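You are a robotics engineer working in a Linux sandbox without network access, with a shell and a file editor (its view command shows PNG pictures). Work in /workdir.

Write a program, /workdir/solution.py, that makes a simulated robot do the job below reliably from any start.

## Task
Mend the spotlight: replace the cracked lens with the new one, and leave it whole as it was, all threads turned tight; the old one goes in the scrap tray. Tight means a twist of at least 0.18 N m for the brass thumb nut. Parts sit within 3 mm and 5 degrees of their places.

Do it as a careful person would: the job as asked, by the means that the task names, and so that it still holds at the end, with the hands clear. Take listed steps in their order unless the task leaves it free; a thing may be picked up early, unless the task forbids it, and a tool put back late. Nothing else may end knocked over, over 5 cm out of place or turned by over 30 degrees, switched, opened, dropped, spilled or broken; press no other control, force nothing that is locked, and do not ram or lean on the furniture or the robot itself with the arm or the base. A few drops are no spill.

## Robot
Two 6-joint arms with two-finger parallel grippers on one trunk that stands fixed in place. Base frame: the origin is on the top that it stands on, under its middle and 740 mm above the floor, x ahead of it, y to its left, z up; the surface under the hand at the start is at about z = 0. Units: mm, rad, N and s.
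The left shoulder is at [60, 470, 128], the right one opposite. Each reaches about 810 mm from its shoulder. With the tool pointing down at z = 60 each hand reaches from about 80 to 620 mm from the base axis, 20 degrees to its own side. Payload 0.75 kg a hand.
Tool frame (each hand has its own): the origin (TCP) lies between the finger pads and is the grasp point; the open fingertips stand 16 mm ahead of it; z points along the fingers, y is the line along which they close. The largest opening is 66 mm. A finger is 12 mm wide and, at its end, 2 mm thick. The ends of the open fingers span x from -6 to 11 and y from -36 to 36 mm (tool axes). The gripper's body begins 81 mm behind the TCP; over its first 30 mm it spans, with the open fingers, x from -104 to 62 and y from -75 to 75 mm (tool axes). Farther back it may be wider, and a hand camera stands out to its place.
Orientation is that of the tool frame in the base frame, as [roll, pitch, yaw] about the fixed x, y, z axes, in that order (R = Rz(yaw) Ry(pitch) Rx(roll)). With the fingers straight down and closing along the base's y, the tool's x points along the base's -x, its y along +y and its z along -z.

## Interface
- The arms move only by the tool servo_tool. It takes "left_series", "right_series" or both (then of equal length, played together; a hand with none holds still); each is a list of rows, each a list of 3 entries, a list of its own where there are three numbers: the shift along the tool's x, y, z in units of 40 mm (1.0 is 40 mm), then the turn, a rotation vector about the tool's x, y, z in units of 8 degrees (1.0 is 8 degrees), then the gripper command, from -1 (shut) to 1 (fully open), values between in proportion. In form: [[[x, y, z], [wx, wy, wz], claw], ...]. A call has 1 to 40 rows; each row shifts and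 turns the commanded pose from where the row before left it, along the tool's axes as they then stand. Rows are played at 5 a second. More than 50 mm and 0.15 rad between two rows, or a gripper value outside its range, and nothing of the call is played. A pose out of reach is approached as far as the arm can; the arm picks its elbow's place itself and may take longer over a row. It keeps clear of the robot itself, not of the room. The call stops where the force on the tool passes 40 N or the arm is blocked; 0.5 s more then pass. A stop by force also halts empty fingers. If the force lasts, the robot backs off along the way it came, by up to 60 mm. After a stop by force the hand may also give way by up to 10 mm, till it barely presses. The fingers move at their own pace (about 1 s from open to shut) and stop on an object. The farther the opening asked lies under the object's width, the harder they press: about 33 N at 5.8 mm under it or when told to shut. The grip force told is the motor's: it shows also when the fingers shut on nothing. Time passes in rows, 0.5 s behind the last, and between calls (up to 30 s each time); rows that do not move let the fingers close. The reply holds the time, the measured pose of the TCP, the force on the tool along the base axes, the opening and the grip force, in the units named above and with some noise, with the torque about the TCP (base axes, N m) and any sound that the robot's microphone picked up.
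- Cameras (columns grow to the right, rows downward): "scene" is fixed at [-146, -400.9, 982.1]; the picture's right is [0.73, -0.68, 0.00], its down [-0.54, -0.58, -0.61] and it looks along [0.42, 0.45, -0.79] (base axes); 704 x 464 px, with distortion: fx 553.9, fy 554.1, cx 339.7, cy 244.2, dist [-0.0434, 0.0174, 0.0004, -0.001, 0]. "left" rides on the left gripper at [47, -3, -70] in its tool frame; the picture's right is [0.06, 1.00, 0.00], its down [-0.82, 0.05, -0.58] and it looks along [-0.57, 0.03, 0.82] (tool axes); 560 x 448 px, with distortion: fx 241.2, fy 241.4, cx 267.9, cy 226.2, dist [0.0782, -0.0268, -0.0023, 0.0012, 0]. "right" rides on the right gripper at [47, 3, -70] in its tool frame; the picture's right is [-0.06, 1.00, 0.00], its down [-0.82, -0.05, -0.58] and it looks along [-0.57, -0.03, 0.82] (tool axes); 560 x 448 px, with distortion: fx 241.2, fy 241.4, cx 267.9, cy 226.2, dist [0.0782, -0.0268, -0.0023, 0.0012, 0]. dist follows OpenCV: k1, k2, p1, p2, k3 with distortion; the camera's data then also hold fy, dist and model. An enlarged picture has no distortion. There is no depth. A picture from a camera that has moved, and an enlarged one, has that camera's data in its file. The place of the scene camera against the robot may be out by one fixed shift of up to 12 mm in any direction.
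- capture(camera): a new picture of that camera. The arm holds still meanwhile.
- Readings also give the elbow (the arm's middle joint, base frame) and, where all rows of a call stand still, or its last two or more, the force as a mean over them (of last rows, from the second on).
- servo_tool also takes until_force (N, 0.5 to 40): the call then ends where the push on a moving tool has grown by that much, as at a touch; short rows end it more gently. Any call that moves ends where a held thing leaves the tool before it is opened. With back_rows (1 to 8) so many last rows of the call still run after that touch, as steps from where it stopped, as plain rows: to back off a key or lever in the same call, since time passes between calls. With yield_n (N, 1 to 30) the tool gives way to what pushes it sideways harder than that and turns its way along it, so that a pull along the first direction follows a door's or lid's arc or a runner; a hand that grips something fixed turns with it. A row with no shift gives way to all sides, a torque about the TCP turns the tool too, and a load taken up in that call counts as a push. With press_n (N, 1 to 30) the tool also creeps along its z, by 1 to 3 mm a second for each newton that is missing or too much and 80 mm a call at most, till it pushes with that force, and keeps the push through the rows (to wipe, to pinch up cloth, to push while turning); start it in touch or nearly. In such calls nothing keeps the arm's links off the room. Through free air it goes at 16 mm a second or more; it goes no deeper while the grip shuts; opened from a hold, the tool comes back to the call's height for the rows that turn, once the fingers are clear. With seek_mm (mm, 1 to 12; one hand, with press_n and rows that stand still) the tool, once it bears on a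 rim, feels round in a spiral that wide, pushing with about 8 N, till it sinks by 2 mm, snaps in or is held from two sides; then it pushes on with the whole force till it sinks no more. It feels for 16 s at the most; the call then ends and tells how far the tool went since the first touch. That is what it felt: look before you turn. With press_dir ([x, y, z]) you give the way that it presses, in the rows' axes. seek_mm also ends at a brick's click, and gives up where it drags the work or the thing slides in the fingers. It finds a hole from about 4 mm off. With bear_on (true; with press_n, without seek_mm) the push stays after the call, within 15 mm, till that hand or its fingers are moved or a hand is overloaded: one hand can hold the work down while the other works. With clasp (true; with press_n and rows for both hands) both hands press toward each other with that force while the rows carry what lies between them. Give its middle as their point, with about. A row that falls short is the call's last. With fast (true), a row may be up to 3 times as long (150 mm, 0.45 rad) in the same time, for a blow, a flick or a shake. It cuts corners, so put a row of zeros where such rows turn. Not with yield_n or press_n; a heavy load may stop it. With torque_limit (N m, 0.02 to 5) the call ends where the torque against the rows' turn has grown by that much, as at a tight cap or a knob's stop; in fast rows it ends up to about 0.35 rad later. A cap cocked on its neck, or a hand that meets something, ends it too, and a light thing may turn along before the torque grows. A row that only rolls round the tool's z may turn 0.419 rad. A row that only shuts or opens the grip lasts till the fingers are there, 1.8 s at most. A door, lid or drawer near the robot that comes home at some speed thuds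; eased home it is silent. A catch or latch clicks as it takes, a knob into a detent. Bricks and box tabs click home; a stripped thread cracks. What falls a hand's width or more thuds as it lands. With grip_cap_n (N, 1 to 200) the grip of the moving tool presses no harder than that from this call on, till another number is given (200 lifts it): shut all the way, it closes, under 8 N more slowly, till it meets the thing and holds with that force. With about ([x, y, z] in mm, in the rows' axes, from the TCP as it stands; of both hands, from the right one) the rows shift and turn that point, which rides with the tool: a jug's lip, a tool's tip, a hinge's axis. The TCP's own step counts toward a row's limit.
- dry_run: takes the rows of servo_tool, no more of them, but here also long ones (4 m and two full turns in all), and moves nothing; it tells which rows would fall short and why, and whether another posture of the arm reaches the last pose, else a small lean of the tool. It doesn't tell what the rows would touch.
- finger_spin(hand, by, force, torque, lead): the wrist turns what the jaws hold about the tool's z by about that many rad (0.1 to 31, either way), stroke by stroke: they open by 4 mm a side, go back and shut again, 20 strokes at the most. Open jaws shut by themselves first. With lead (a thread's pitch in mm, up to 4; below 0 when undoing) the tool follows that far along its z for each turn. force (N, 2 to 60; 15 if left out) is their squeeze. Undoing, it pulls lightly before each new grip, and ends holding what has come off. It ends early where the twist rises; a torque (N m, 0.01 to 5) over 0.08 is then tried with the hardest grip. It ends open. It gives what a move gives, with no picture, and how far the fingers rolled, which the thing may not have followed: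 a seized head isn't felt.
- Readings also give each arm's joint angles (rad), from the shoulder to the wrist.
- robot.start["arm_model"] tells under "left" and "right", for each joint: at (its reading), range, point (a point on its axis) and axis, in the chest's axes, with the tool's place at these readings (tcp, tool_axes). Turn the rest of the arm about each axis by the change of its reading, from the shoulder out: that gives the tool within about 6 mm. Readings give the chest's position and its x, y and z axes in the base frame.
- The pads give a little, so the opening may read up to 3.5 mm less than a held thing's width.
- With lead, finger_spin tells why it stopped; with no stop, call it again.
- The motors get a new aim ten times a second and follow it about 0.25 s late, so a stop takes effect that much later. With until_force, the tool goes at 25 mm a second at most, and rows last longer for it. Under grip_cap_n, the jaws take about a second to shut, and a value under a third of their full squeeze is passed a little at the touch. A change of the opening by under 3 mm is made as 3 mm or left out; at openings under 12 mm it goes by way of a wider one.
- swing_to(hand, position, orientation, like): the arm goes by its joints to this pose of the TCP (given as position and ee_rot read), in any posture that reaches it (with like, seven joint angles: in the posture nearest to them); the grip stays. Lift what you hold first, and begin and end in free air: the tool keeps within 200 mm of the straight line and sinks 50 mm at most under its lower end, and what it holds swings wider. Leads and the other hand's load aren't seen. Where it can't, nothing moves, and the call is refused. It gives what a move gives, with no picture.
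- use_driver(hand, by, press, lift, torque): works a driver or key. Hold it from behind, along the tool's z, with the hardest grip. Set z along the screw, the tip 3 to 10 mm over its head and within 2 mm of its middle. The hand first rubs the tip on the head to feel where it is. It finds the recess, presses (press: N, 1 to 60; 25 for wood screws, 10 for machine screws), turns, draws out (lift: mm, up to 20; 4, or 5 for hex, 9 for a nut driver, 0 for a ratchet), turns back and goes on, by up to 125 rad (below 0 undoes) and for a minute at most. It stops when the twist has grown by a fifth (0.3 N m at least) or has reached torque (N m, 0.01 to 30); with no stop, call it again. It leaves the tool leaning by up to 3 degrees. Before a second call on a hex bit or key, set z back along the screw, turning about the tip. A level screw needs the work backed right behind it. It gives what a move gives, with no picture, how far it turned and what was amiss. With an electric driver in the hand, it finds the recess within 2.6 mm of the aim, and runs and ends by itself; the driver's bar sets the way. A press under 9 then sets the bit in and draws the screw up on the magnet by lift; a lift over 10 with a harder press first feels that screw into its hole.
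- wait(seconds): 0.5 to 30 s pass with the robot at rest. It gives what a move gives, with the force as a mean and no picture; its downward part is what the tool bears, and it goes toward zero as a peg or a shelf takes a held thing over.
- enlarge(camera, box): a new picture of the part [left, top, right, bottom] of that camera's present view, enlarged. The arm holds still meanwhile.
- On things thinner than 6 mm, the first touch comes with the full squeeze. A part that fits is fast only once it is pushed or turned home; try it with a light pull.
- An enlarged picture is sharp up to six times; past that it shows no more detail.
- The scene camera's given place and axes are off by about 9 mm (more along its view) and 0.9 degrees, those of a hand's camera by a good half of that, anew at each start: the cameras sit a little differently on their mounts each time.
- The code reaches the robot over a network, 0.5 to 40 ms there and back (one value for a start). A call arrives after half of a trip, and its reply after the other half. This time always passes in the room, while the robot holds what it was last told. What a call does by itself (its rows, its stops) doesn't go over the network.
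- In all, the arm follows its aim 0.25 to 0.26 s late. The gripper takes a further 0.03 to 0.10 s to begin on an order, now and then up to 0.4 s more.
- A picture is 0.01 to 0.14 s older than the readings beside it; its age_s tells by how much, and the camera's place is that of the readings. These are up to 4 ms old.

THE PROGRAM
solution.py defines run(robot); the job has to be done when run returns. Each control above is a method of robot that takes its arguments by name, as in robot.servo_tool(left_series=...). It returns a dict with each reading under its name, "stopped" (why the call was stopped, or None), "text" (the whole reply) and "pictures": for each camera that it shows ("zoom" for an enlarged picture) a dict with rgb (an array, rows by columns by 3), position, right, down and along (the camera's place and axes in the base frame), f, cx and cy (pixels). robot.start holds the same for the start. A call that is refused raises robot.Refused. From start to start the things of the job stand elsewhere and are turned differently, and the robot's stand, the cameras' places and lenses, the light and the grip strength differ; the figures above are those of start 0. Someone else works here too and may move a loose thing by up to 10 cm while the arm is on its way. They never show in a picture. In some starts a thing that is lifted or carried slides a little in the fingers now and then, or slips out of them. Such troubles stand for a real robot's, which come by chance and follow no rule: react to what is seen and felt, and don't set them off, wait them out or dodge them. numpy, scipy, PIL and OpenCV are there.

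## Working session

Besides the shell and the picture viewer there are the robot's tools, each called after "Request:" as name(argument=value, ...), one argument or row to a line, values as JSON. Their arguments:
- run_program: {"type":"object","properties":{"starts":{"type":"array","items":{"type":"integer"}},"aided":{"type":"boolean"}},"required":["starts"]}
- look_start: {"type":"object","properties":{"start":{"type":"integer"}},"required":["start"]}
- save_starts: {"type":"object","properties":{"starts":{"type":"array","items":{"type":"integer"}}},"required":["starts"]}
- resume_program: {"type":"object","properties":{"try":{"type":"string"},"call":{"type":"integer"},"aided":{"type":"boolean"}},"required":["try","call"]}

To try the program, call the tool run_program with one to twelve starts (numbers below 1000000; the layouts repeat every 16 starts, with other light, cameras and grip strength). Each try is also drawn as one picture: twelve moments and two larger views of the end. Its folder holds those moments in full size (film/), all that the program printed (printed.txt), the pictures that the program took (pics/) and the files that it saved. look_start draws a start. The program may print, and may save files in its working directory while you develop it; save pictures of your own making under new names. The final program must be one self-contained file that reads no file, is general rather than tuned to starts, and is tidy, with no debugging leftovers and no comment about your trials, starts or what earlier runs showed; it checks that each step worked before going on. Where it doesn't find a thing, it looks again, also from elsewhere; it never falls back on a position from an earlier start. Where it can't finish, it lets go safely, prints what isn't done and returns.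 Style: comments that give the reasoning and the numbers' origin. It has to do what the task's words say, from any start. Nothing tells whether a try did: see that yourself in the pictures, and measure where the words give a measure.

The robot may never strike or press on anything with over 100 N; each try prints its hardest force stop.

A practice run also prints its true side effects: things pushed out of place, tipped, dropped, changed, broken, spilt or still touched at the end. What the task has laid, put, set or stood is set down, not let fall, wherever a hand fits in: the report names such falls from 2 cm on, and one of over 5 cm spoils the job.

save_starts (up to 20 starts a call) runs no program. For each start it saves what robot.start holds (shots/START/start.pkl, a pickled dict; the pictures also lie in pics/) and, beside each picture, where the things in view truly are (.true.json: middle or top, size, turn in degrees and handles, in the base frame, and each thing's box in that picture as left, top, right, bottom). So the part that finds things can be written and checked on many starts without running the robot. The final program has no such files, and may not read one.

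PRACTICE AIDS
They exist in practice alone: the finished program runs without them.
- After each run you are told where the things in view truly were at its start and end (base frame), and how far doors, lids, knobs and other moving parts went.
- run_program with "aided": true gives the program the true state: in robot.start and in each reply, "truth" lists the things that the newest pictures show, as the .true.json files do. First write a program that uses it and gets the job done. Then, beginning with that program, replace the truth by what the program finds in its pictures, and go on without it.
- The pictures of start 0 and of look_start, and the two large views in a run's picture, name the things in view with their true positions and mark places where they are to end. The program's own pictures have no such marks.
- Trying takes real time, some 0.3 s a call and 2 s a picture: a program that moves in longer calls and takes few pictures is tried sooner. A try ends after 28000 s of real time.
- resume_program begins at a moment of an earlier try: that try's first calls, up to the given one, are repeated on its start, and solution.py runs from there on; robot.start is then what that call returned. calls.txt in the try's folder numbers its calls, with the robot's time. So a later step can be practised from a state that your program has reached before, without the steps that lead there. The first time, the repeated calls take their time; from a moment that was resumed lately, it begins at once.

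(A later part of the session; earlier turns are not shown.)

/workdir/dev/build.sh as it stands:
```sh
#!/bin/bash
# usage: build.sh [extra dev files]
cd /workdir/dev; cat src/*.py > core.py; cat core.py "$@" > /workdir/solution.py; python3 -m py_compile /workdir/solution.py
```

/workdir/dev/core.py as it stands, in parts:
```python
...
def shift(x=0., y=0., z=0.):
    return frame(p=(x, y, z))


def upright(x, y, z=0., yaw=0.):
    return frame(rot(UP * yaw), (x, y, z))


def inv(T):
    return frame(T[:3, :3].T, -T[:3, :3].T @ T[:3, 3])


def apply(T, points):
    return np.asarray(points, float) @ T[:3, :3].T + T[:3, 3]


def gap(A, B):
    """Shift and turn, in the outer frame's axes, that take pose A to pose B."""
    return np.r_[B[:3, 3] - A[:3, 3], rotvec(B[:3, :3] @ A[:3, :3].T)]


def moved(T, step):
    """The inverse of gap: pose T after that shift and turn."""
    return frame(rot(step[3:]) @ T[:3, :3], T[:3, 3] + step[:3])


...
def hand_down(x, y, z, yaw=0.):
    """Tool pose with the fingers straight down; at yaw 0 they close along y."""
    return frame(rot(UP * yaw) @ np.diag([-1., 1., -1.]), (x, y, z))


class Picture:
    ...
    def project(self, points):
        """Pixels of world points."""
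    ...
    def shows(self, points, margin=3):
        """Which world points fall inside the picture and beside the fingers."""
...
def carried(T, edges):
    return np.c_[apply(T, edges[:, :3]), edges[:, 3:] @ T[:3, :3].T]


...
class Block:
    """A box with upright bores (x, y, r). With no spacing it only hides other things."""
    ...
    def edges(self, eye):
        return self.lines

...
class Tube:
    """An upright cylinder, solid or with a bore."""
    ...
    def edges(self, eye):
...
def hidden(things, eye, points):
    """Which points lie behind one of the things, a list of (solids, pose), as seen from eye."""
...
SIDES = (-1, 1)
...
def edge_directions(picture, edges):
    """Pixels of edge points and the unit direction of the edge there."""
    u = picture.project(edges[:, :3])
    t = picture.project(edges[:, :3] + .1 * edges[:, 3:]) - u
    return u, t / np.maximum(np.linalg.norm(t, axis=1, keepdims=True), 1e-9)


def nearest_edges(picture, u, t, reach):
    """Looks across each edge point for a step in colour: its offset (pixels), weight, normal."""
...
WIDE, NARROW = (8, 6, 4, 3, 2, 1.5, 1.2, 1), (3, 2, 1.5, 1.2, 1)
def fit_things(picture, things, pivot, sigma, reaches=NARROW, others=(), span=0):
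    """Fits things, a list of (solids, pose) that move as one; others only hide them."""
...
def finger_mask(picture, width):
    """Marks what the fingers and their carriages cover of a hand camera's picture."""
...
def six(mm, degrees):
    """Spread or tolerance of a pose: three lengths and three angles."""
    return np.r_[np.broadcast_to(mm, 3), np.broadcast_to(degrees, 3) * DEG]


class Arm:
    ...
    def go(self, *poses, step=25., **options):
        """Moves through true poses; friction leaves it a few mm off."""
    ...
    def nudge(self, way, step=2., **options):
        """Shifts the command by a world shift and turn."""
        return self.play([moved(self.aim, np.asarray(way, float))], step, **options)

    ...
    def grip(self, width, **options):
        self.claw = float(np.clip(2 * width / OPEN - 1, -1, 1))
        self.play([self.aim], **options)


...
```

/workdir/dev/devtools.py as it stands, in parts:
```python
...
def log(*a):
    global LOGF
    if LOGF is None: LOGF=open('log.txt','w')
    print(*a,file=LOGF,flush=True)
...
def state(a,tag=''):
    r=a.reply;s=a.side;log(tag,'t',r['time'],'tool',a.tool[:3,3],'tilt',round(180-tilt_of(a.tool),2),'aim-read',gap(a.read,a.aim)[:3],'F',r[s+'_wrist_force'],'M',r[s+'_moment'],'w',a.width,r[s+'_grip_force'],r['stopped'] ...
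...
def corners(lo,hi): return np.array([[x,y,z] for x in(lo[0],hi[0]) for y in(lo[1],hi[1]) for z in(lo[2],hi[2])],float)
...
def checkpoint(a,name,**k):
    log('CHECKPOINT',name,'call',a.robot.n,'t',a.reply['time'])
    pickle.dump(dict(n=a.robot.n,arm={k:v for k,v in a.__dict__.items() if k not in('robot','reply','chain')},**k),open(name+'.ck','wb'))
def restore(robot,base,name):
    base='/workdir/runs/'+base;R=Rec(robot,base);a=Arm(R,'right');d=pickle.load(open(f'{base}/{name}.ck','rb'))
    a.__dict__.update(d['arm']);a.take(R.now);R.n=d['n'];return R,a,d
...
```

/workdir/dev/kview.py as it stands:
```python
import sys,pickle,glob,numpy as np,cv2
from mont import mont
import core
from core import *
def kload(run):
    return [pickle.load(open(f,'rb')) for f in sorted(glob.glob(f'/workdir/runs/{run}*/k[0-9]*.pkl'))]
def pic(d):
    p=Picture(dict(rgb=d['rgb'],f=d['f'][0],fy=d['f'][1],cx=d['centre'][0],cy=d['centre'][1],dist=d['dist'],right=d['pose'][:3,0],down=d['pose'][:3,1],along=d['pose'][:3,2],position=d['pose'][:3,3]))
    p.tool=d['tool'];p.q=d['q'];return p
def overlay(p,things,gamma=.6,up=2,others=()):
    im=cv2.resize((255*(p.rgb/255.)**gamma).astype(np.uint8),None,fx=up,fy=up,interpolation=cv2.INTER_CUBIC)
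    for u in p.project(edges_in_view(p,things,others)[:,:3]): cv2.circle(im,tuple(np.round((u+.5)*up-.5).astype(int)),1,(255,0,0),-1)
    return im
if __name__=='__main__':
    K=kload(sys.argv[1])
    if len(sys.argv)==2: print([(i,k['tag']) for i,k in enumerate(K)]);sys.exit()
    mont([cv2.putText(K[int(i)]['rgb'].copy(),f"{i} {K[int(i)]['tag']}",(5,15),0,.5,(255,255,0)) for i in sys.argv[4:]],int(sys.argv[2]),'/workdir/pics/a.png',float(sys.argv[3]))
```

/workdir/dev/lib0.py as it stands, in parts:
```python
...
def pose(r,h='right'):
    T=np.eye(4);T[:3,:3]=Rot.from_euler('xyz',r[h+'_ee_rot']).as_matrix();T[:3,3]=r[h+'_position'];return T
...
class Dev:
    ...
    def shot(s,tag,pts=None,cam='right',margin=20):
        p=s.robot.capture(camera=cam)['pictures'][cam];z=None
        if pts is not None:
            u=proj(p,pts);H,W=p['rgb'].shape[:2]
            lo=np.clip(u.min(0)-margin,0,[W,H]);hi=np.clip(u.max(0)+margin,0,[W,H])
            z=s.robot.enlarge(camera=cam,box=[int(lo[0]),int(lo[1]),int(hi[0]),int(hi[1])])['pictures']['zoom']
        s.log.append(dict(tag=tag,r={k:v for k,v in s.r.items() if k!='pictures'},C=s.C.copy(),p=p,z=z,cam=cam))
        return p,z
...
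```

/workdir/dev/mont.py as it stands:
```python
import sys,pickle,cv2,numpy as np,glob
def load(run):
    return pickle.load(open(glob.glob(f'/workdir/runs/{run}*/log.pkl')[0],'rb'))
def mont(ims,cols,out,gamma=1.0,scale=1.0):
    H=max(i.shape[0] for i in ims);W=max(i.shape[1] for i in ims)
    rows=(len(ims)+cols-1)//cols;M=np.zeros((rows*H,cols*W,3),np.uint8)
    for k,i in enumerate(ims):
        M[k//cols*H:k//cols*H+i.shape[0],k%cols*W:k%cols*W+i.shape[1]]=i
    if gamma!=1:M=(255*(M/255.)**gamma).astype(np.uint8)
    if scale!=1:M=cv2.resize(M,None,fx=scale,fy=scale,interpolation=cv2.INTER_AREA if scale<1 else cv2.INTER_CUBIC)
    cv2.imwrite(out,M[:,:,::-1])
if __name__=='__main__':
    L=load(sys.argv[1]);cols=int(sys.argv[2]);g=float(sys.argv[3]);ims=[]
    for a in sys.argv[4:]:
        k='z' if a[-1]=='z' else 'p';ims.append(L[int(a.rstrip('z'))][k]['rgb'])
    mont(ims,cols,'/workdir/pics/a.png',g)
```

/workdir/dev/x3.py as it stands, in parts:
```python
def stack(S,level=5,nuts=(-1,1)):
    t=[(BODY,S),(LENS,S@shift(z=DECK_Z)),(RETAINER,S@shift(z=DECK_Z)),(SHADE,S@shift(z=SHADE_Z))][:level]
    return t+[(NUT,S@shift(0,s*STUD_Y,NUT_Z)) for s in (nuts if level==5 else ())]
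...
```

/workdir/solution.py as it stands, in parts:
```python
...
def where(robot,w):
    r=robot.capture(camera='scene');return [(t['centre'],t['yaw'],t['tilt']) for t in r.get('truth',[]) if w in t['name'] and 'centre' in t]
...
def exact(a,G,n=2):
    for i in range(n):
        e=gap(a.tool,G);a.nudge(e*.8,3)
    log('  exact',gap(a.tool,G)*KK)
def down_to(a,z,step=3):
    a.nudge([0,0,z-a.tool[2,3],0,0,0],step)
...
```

View /workdir/pics/a.png

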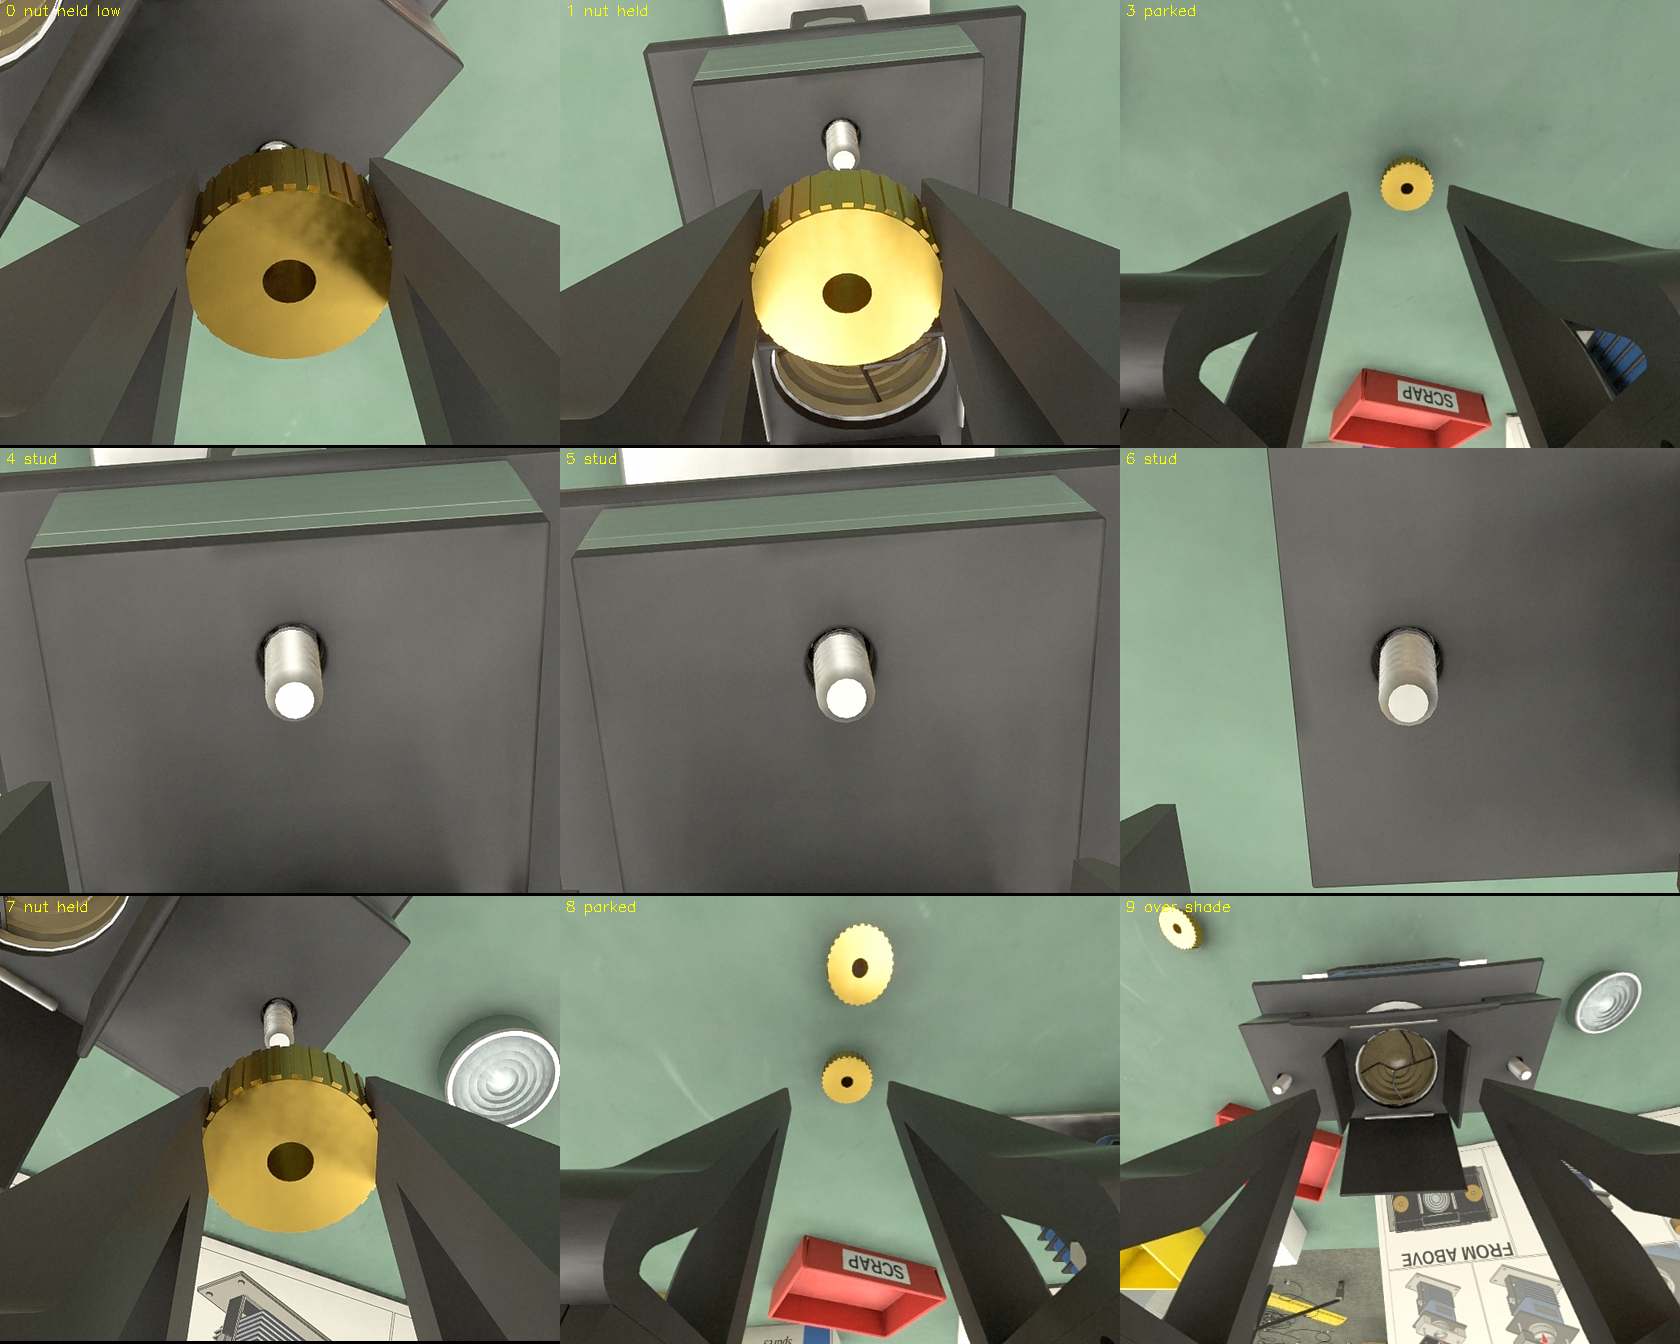

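```bash
cd /workdir/dev; python3 - <<'EOF'
s=open('x4.py').read();open('x4lib.py','w').write(s[:s.index('def run')])
EOF
cat >> x4lib.py <<'EOF'
def touch_down(a,z,n=8):
    down_to(a,z+5,6);f0=a.reply['right_wrist_force'][2]
    for i in range(n):
        a.nudge([0,0,-2,0,0,0],2)
        if a.reply['right_wrist_force'][2]-f0>5:break
    state(a,'touched')
def tour(a,tag,box,poses):
    for P in poses:
        a.go(hand_down(*P));shot(a,tag,box)
EOF
cat > x4.py <<'EOF'
def run(robot):
    robot,a,d=restore(robot,'015_start1','shade');state(a,'resumed');S=a.spot;c=S[:3,3];Y=np.pi/2
    down_to(a,177);state(a,'low');a.grip(0);state(a,'shut');shot(a,'shade gripped')
    for i in range(3): a.nudge([0,0,10,0,0,0],3);state(a,'lift')
    shot(a,'shade held');log(where(robot,'shade'))
    a.go(hand_down(290,-90,245,0),hand_down(330,-400,230,0),hand_down(340,-420,70,0));shot(a,'shade held');touch_down(a,29);log(where(robot,'shade'))
    a.grip(66);a.nudge([0,0,70,0,0,0],6);shot(a,'shade parked');log(where(robot,'shade'))
    a.go(hand_down(330,-380,230,0));B=apply(S,corners((-42,-76,125),(42,76,165)))
    tour(a,'retainer',B,[(280,-80,235,0),(290,-110,235,Y),(290,-130,200,Y)])
    G=hand_down(c[0],c[1],185,Y);a.go(G);exact(a,G);shot(a,'over retainer');checkpoint(a,'retainer')
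    down_to(a,157);state(a,'low');a.grip(0);state(a,'shut');shot(a,'retainer gripped')
    for i in range(3): a.nudge([0,0,15,0,0,0],3);state(a,'lift')
    shot(a,'retainer held');log(where(robot,'retainer'),where(robot,'cracked'))
    a.go(hand_down(290,-90,225,Y),hand_down(290,-290,225,Y),hand_down(290,-290,70,Y));shot(a,'retainer held');touch_down(a,32);log(where(robot,'retainer'))
    a.grip(66);a.nudge([0,0,70,0,0,0],6);shot(a,'retainer parked');log(where(robot,'retainer'))
    a.go(hand_down(290,-290,230,Y))
    tour(a,'lens',B,[(290,-110,235,Y),(280,-80,235,0)])
    G=hand_down(c[0],c[1],185,0);a.go(G);exact(a,G);shot(a,'over lens');checkpoint(a,'lens')
    down_to(a,150);state(a,'low');a.grip(0);state(a,'shut');shot(a,'lens gripped')
    for i in range(2): a.nudge([0,0,15,0,0,0],3);state(a,'lift')
    shot(a,'lens held');log(where(robot,'cracked'))
    a.go(hand_down(290,-90,215,0),hand_down(466,-253,215,0),hand_down(466,-253,70,0));shot(a,'lens held');touch_down(a,29);log(where(robot,'cracked'))
    a.grip(66);a.nudge([0,0,70,0,0,0],6);shot(a,'lens parked');log(where(robot,'cracked'))
    a.go(hand_down(440,-253,230,0))
    tour(a,'body',B,[(290,-110,235,Y),(280,-80,235,0),(290,-50,225,-1.2)])
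    tour(a,'seat',apply(S,corners((-32,-32,125),(32,32,130))),[(300,-80,200,0)])
    checkpoint(a,'bare')
EOF
./build.sh devtools.py x3.py x4lib.py x4.py; tail -1 ../runs/015_start1/calls.txt
```

```text
200 274.5 s capture
```

Request:
resume_program(
  try="015_start1",
  call=200,
  aided=true,
)

```text
start 1: the program ran to its end; ended at 393 s after 105 calls; force stops 0; side effects: none; picture: runs/016_start1/film.png
truly, at the start (base frame, mm): new lens middle [295.0, 115.0, 9.0], turned -91.0 degrees; lens retainer middle [290.0, -80.0, 137.0], turned -90.0 degrees; light shade middle [290.0, -80.0, 174.0], turned -90.0 degrees; brass thumb nut middle [290.0, -20.0, 160.0], turned -90.0 degrees; brass thumb nut middle [290.0, -140.0, 160.0], turned -90.0 degrees; cracked lens middle [290.0, -80.0, 134.0], turned -90.0 degrees; scrap tray top [466.0, -253.0, 4.0], turned -115.0 degrees; stopwatch middle [160.0, 340.0, 9.0], turned -78.0 degrees; scrap tray middle [466.0, -253.0, 15.0], turned -115.0 degrees
truly, at the end (base frame, mm): new lens middle [295.0, 115.0, 9.0], turned -91.0 degrees; lens retainer middle [291.0, -293.0, 14.0], turned -90.0 degrees; light shade middle [343.0, -417.0, 26.0], turned -90.0 degrees; brass thumb nut middle [214.0, -252.0, 9.0], turned 114.0 degrees; brass thumb nut middle [165.0, -246.0, 9.0], turned 69.0 degrees; scrap tray middle [466.0, -253.0, 15.0], turned -115.0 degrees; leaflet middle [550.0, 99.0, 133.0], turned -79.0 degrees; stopwatch middle [160.0, 340.0, 9.0], turned -78.0 degrees
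```

```bash
cd /workdir; cat runs/016*/log.txt | cut -c1-230; cd dev; python3 kview.py 016
```

```text
resumed t 274.5 tool [287.89 -77.72 202.02] tilt 0.69 aim-read [-4.83 -2.1   5.62] F [2.7, 4.4, -0.8] M [0.04, 0.07, 0.11] w 65.7 0.1 None
low t 276.8 tool [287.03 -77.02 180.75] tilt 0.17 aim-read [-3.93 -2.7   1.9 ] F [5.9, 8.7, 1.8] M [-0.05, 0.13, 0.08] w 65.7 0.0 None
shut t 278.3 tool [286.72 -78.03 180.62] tilt 0.23 aim-read [-3.63 -1.7   2.  ] F [0.2, 0.3, -0.2] M [0.13, -0.07, 0.01] w 57.4 32.8 None
lift t 280.6 tool [286.5  -78.47 189.51] tilt 0.48 aim-read [-3.43 -1.3   3.1 ] F [-1.8, -3.5, -5.4] M [0.07, -0.12, 0.01] w 57.4 33.1 None
lift t 282.0 tool [285.98 -79.01 198.49] tilt 0.66 aim-read [-2.93 -0.8   4.1 ] F [-0.4, -3.1, -4.0] M [0.05, -0.13, -0.03] w 57.4 33.2 None
lift t 283.3 tool [286.26 -78.57 209.61] tilt 0.48 aim-read [-3.23 -1.3   3.  ] F [-2.3, -4.0, -4.7] M [0.06, -0.14, -0.02] w 57.4 33.2 None
[([289.0, -81.0, 204.0], -90.0, 0)]
touched t 293.0 tool [ 344.04 -413.81   33.13] tilt 0.57 aim-read [-3.78 -6.57 -6.91] F [-2.4, 0.8, 10.2] M [-0.36, 0.25, -0.01] w 57.4 32.6 None
[([343.0, -417.0, 26.0], -90.0, 0)]
[([343.0, -417.0, 26.0], -90.0, 0)]
  exact [-0.8  -1.61  2.84  0.14  0.07 -0.01]
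CHECKPOINT retainer call 236 t 314.0
low t 316.4 tool [289.9  -75.44 161.09] tilt 0.33 aim-read [-5.59 -2.   -6.39] F [0.0, -0.7, 1.7] M [-0.12, -0.01, 0.08] w 66.0 0.1 None
shut t 317.8 tool [289.31 -75.53 160.5 ] tilt 0.26 aim-read [-4.99 -1.9  -5.79] F [-0.4, -2.9, 3.5] M [0.09, -0.24, 0.04] w 55.4 32.7 None
lift t 320.4 tool [288.78 -76.15 165.67] tilt 0.41 aim-read [-4.49 -1.3   4.01] F [-1.3, -4.4, -7.4] M [0.25, -0.18, 0.05] w 55.4 32.9 None
lift t 321.9 tool [288.84 -76.11 180.46] tilt 0.61 aim-read [-4.59 -1.4   4.21] F [-0.7, -2.0, -6.9] M [0.24, -0.18, -0.02] w 55.4 32.7 None
lift t 323.4 tool [288.6  -76.28 194.66] tilt 0.61 aim-read [-4.39 -1.3   5.01] F [-1.8, -4.1, -8.6] M [0.14, -0.13, 0.05] w 55.4 32.8 None
[([289.0, -81.0, 171.0], -90.0, 1)] [([290.0, -80.0, 134.0], -90.0, 0)]
touched t 332.4 tool [ 293.92 -287.97   38.24] tilt 0.26 aim-read [-3.52 -2.21 -7.19] F [-0.8, -1.0, 13.4] M [-0.08, 0.29, 0.09] w 55.4 32.8 None
[([292.0, -292.0, 14.0], -90.0, 2)]
[([291.0, -293.0, 14.0], -90.0, 5)]
  exact [-0.02  0.58  4.08  0.5  -0.15 -0.01]
CHECKPOINT lens call 270 t 351.0
low t 353.8 tool [289.54 -78.41 155.35] tilt 0.18 aim-read [-2.71 -3.49 -0.02] F [4.3, 5.5, 1.6] M [-0.04, 0.1, 0.11] w 66.0 0.1 None
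shut t 355.2 tool [289.44 -78.31 155.25] tilt 0.18 aim-read [-2.61 -3.59  0.08] F [-0.3, -2.4, 1.1] M [0.14, -0.15, 0.0] w 50.5 33.0 None
lift t 357.8 tool [288.01 -81.23 162.07] tilt 0.98 aim-read [-1.21 -0.69  8.18] F [-0.9, -0.2, -4.3] M [0.1, -0.08, -0.06] w 50.5 33.5 None
lift t 359.3 tool [288.27 -80.98 174.97] tilt 1.11 aim-read [-1.51 -0.99 10.28] F [-0.1, 1.1, -5.2] M [0.08, -0.1, -0.13] w 50.5 32.2 None
[([289.0, -83.0, 155.0], -90.0, 1)]
touched t 369.6 tool [ 469.97 -247.99   36.12] tilt 0.43 aim-read [ -3.71  -5.07 -12.62] F [-1.5, -0.7, 15.8] M [-0.47, 0.25, -0.07] w 50.5 32.8 None
[([468.0, -252.0, 13.0], -90.0, 0)]
[([468.0, -252.0, 13.0], -90.0, 0)]
CHECKPOINT bare call 305 t 392.9
[(0, 'shade gripped'), (1, 'shade held'), (2, 'shade held'), (3, 'shade parked'), (4, 'retainer'), (5, 'retainer'), (6, 'retainer'), (7, 'over retainer'), (8, 'retainer gripped'), (9, 'retainer held'), (10, 'retainer held'), (11, 'retainer parked'), (12, 'lens'), (13, 'lens'), (14, 'over lens'), (15, 'lens gripped'), (16, 'lens held'), (17, 'lens held'), (18, 'lens parked'), (19, 'body'), (20, 'body'), (21, 'body'), (22, 'seat')]
```

```bash
cd /workdir/dev; python3 kview.py 016 3 .7 0 1 3 4 5 6 8 9 11; cp ../pics/a.png ../pics/b.png; python3 kview.py 016 3 .7 12 13 15 16 18 19 20 21 22
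```

```text
(no output)
```

View /workdir/pics/b.png

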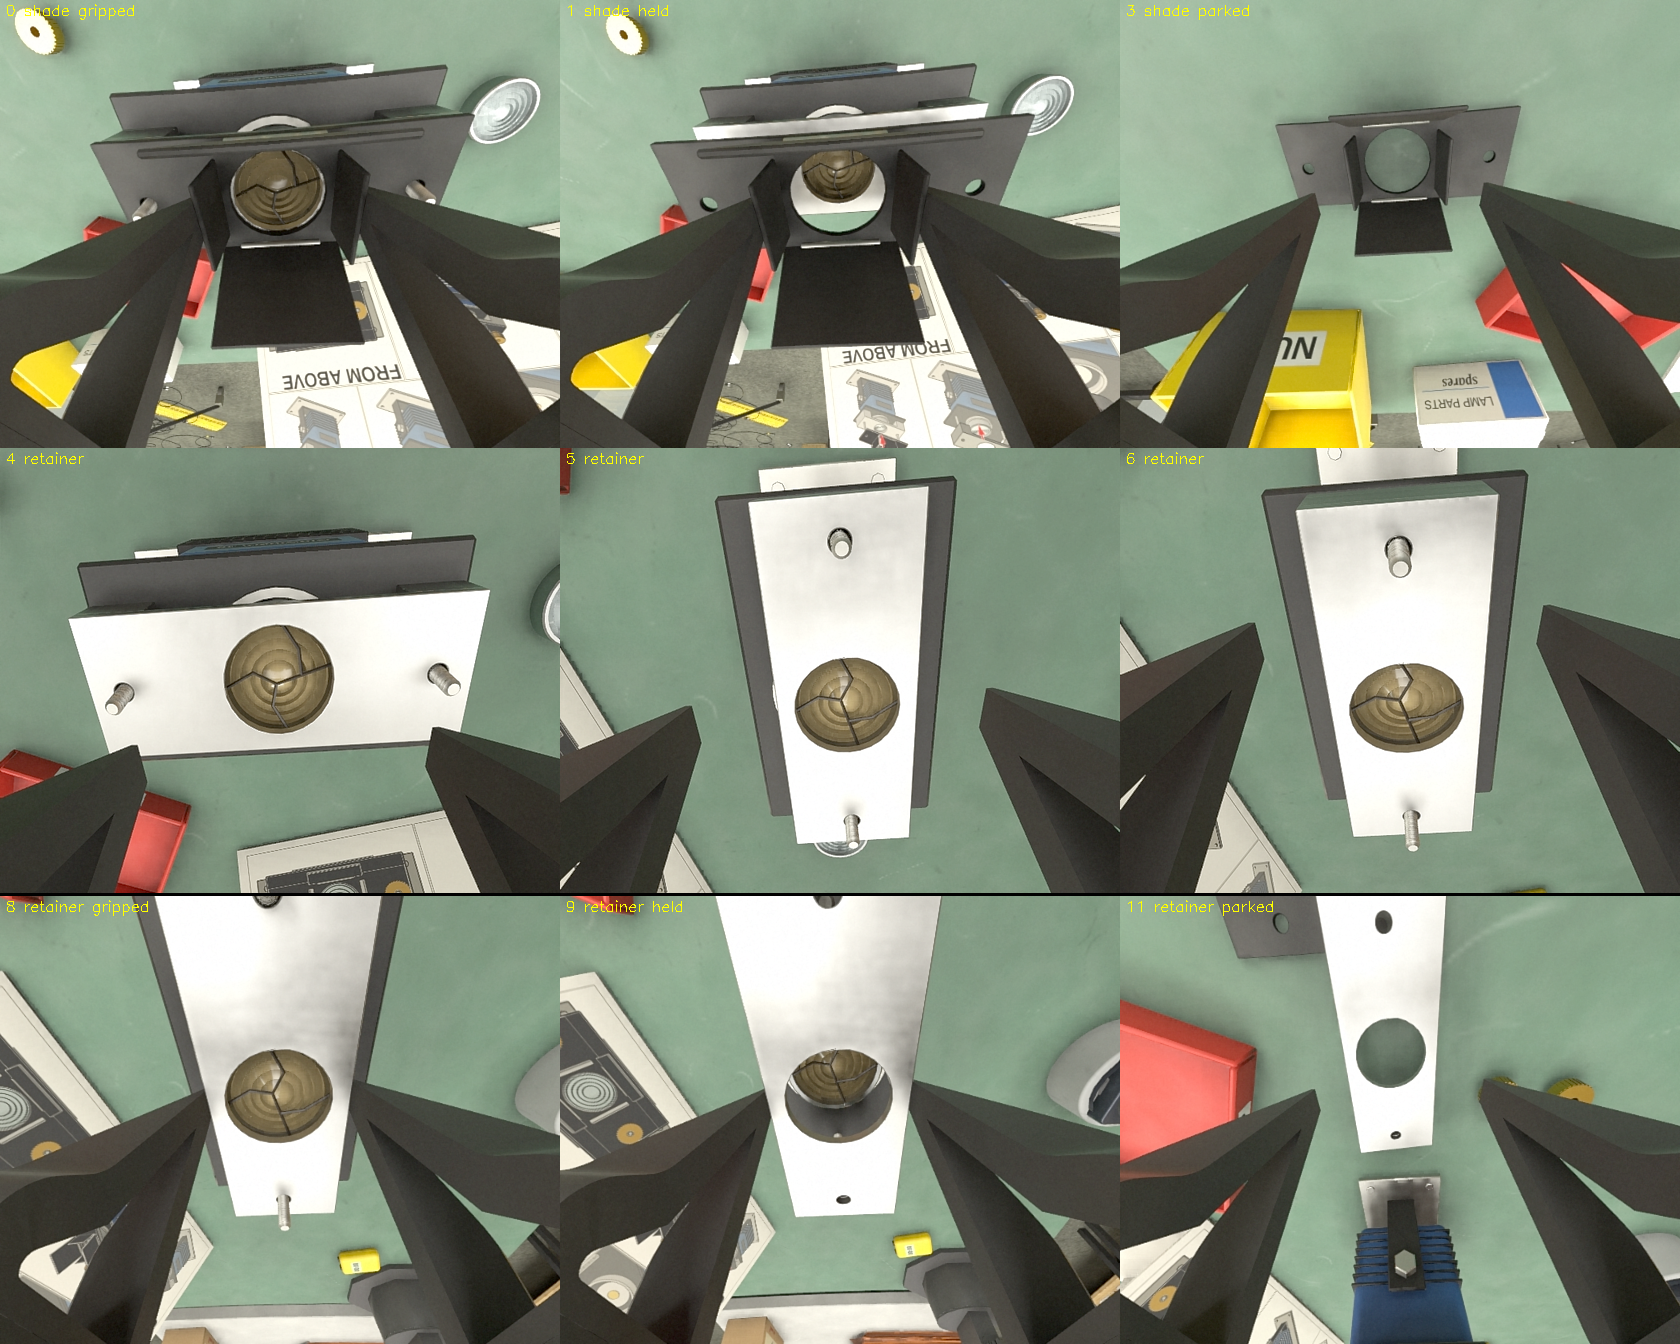

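View /workdir/pics/a.png

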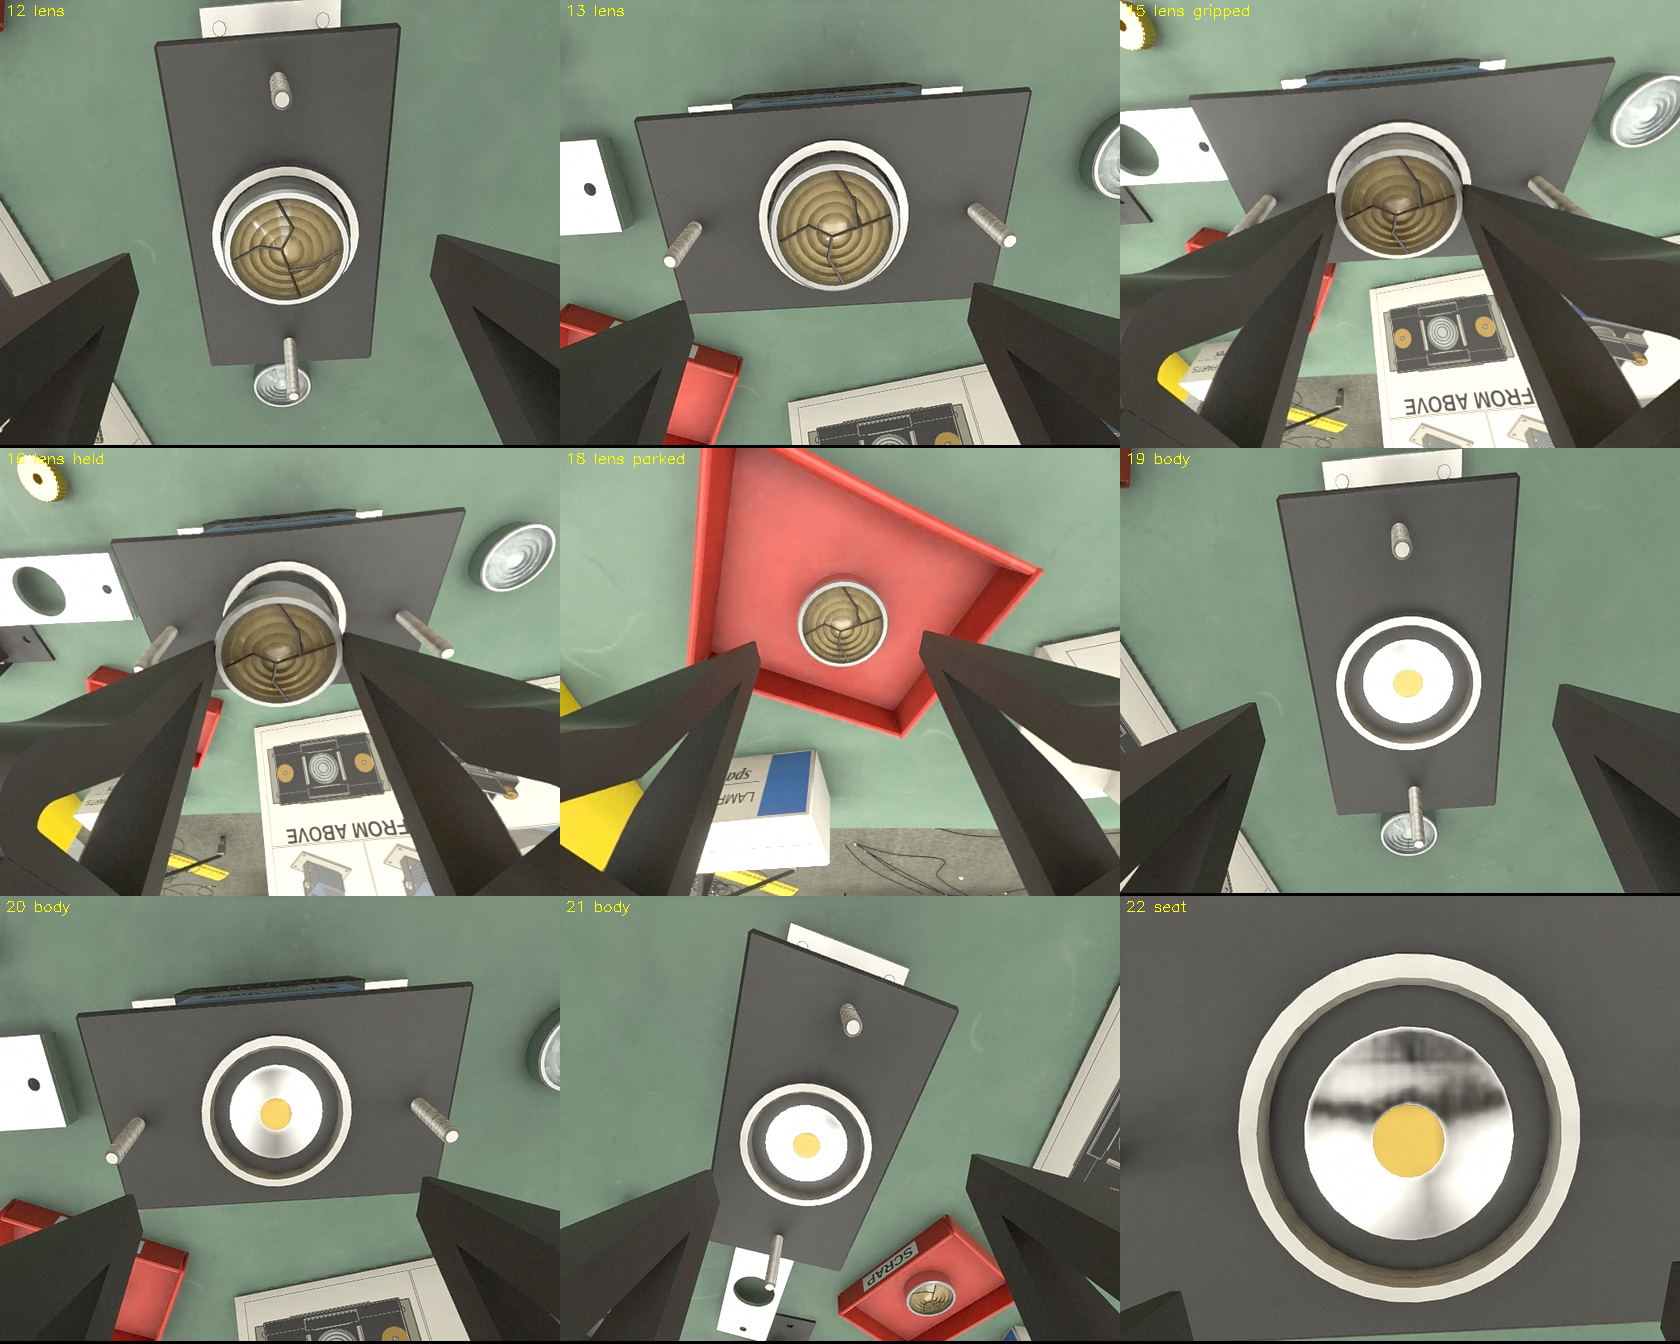

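```bash
cd /workdir/dev; cat > ba2.py <<'EOF'
from kview import *
np.set_printoptions(precision=2,suppress=True,linewidth=200)
def all_edges(p,things):
    eye=p.pose[:3,3]
    return np.vstack([carried(pose@s.pose,s.edges(apply(inv(pose@s.pose),eye))) for solids,pose in things for s in solids])
def adjust(P,G,free,scene,reaches=(4,3,2,1.5,1.2,1,1,1),sig=2.):
    """P: pictures; G: dict of parameters; scene(G,i)-> things of picture i (world)."""
    G0=dict(G);n=len(free);pose0=[p.pose.copy() for p in P];piv=[np.mean([t[1][:3,3] for t in scene(G,i)],0) for i in range(len(P))]
    for reach in reaches:
        N=n+6*len(P);A=np.zeros((N,N));b=np.zeros(N);sc=[]
        for i,p in enumerate(P):
            T=scene(G,i);E=all_edges(p,T);ok=p.shows(E[:,:3]);ok[ok]=~hidden(T,p.pose[:3,3],E[ok,:3]);E=E[ok]
            u,t=edge_directions(p,E);off,w,nrm=nearest_edges(p,u,t,reach)
            J=np.zeros((len(E),N))
            for k,name in enumerate(free):
                E2=all_edges(p,scene({**G,name:G[name]+1e-4},i))
                if len(E2)==len(ok):J[:,k]=((p.project(E2[ok,:3])-u)*nrm).sum(1)*1e4
            sl=np.stack([((p.project(E[:,:3]+.01*a)-u)*nrm).sum(1)*100 for a in np.eye(3)],1)
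            J[:,n+6*i:n+6*i+6]=np.c_[sl,np.cross(E[:,:3]-piv[i],sl)]
            ww=w/(1+(off/(.6*reach))**2);A+=J.T@(J*ww[:,None]);b+=J.T@(ww*off);sc.append(np.mean(w*np.exp(-.5*(off/.8)**2)))
        A+=np.diag(np.r_[[sig**-2]*n,np.tile(six(3.,2.)**-2,len(P))]);b[:n]-=np.array([G[k]-G0[k] for k in free])/sig**2
        x=np.linalg.solve(A,b)
        for k,name in enumerate(free):G[name]+=x[k]
        for i,p in enumerate(P):
            c=shift(*piv[i]);p.pose=inv(moved(c,x[n+6*i:n+6*i+6])@inv(c))@p.pose
    C=np.sqrt(np.diag(np.linalg.inv(A)))
    print('scores',np.array(sc));print('  '.join(f'{k}={G[k]:.2f}±{C[i]:.2f}' for i,k in enumerate(free)))
    for i,p in enumerate(P):
        c=shift(*piv[i]);print(i,gap(c,pose0[i]@inv(p.pose)@c)*np.array([1,1,1,57.3,57.3,57.3]))
    return G
def getp(K,i):
    p=pic(K[i])
    if 'width' in K[i]: finger_mask(p,K[i]['width'])
    return p
EOF
cat > t10.py <<'EOF'
from ba2 import *
K=kload('016');S=K[19]['S']
G=dict(dx=41.8,dy=74.5,dz=121.,ro=31.,ri=27.,rz=130.,sr=3.,sz=162.,tr=2.,ch=1.,refl=20.,reflz=125.5,led=7.,ledz=126.,lr=26.,lb=23.,lz=18.,rx=27.9,ry=73.,rh=23.,rt=18.,rc=22.,hr=4.,fy=47.4,ox=-1.,oy=-1.,oa=0.,bx=39.5,by=84.5,bz=4.)
def body(g):
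    B=[Block((-g['dx'],-g['dy'],g['dz']),(g['dx'],g['dy'],125)),Block((-g['bx'],-g['by'],0),(g['bx'],g['by'],g['bz']),spacing=8),Block((-36,-54,10),(36,54,121),spacing=0),Block((-12,-66,4),(12,66,95),spacing=0),
       Tube(g['ro'],125,g['rz'],bore=g['ri'],spacing=4),Tube(g['refl'],125,g['reflz']),Tube(g['led'],g['reflz'],g['ledz'])]
    for s in SIDES: B+=[Tube(g['sr'],125,g['sz']-g['ch'],pose=shift(y=60*s),spacing=2),Tube(g['tr'],g['sz']-.01,g['sz'],pose=shift(y=60*s),spacing=1)]
    return B
def ret(g):
    R=[Block((-g['rx'],-g['ry'],g['rt']),(g['rx'],g['ry'],g['rh']),[(0,0,g['rc'])]+[(0,s*60,g['hr']) for s in SIDES],spacing=3)]
    return R+[Block((-g['rx'],s*g['fy'],0),(g['rx'],s*g['ry'],g['rt'])) for s in SIDES]
ids=[19,20,21,22,12,13,14,4,5,6,7];lev=[1]*4+[2]*3+[3]*4
def scene(g,i):
    return [(body(g),S),([Tube(g['lr'],0,g['lz'],bore=g['lb']),Tube(g['lb'],0,15,spacing=0)],S@shift(z=125)),(ret(g),S@upright(g['ox'],g['oy'],125,g['oa']/60))][:lev[i]]
P=[getp(K,i) for i in ids]
for i,p in enumerate(P):
    f=fit_things(p,scene(G,i),apply(S,(0,0,130)),six(3.,1.5),WIDE,span=20);p.pose=inv(f.motion)@p.pose;print(f.score,gap(S@shift(z=140),f.motion@S@shift(z=140))*np.array([1,1,1,57.3,57.3,57.3]))
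adjust(P,G,list(G),scene)
mont([overlay(P[i],scene(G,i)) for i in (1,3,5,9)],2,'/workdir/pics/a.png',scale=.75)
EOF
python3 t10.py
```

```text
0.6789036244158834 [-0.09  0.84 -1.83 -0.07  0.05 -0.17]
0.6979270786717026 [ 0.13 -0.1  -0.53  0.02 -0.21 -0.08]
0.6905435309171248 [ 0.05 -0.29  0.64  0.68 -0.27 -0.08]
0.5333581092115082 [ 0.47 -0.18  0.4  -0.27  0.62  0.11]
0.7119535920502768 [-0.27  0.52 -2.2  -0.12  0.01 -0.06]
0.7092523037710723 [ 0.29 -0.19 -0.61 -0.06 -0.23 -0.09]
0.7118079266127716 [ 0.46 -0.45 -1.46  0.33 -0.3  -0.1 ]
0.64474772775599 [ 0.73  0.81 -0.89 -0.21  0.71 -0.08]
0.5946313387119362 [ 0.75  1.36 -1.53  0.12 -0.4  -0.01]
0.586192553549446 [ 0.83  1.   -1.53 -0.09 -0.07  0.04]
0.5752286492034288 [ 0.9   1.76 -1.89  0.12  0.83 -0.26]
scores [0.84 0.87 0.73 0.86 0.83 0.86 0.85 0.8  0.83 0.82 0.83]
dx=41.56±0.03  dy=73.91±0.04  dz=125.00±0.07  ro=31.02±0.03  ri=27.67±0.03  rz=130.34±0.11  sr=3.04±0.02  sz=162.04±0.12  tr=2.13±0.02  ch=1.59±0.13  refl=20.00±2.00  reflz=125.50±2.00  led=6.82±0.07  ledz=125.37±0.36  lr=26.03±0.04  lb=22.92±0.04  lz=16.76±0.14  rx=27.68±0.03  ry=72.79±0.06  rh=21.55±0.12  rt=16.67±0.15  rc=21.09±0.03  hr=3.99±0.05  fy=47.09±0.33  ox=-0.62±0.03  oy=-0.65±0.05  oa=0.08±0.03  bx=38.54±0.13  by=84.03±0.17  bz=3.43±0.84
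0 [-0.   -0.49  1.14 -0.13  0.01  0.01]
1 [-1.17 -0.11  1.01 -0.04  0.41  0.  ]
2 [ 0.32  1.21  0.78  0.37 -0.15  0.09]
3 [ 1.48  0.51 -0.28  0.24 -0.71 -0.13]
4 [ 0.07 -0.32  1.09 -0.12 -0.03  0.02]
5 [-0.74 -0.06  1.24 -0.03  0.46  0.  ]
6 [-0.81 -0.45  1.3  -0.31  0.45 -0.05]
7 [-0.79 -0.36  1.98  0.12  0.17 -0.02]
8 [-0.34 -1.02  2.41 -0.39  0.04 -0.07]
9 [-0.23 -0.77  2.65 -0.01 -0.09 -0.14]
10 [ 0.7  -1.46  2.6  -0.08 -0.93  0.23]
```

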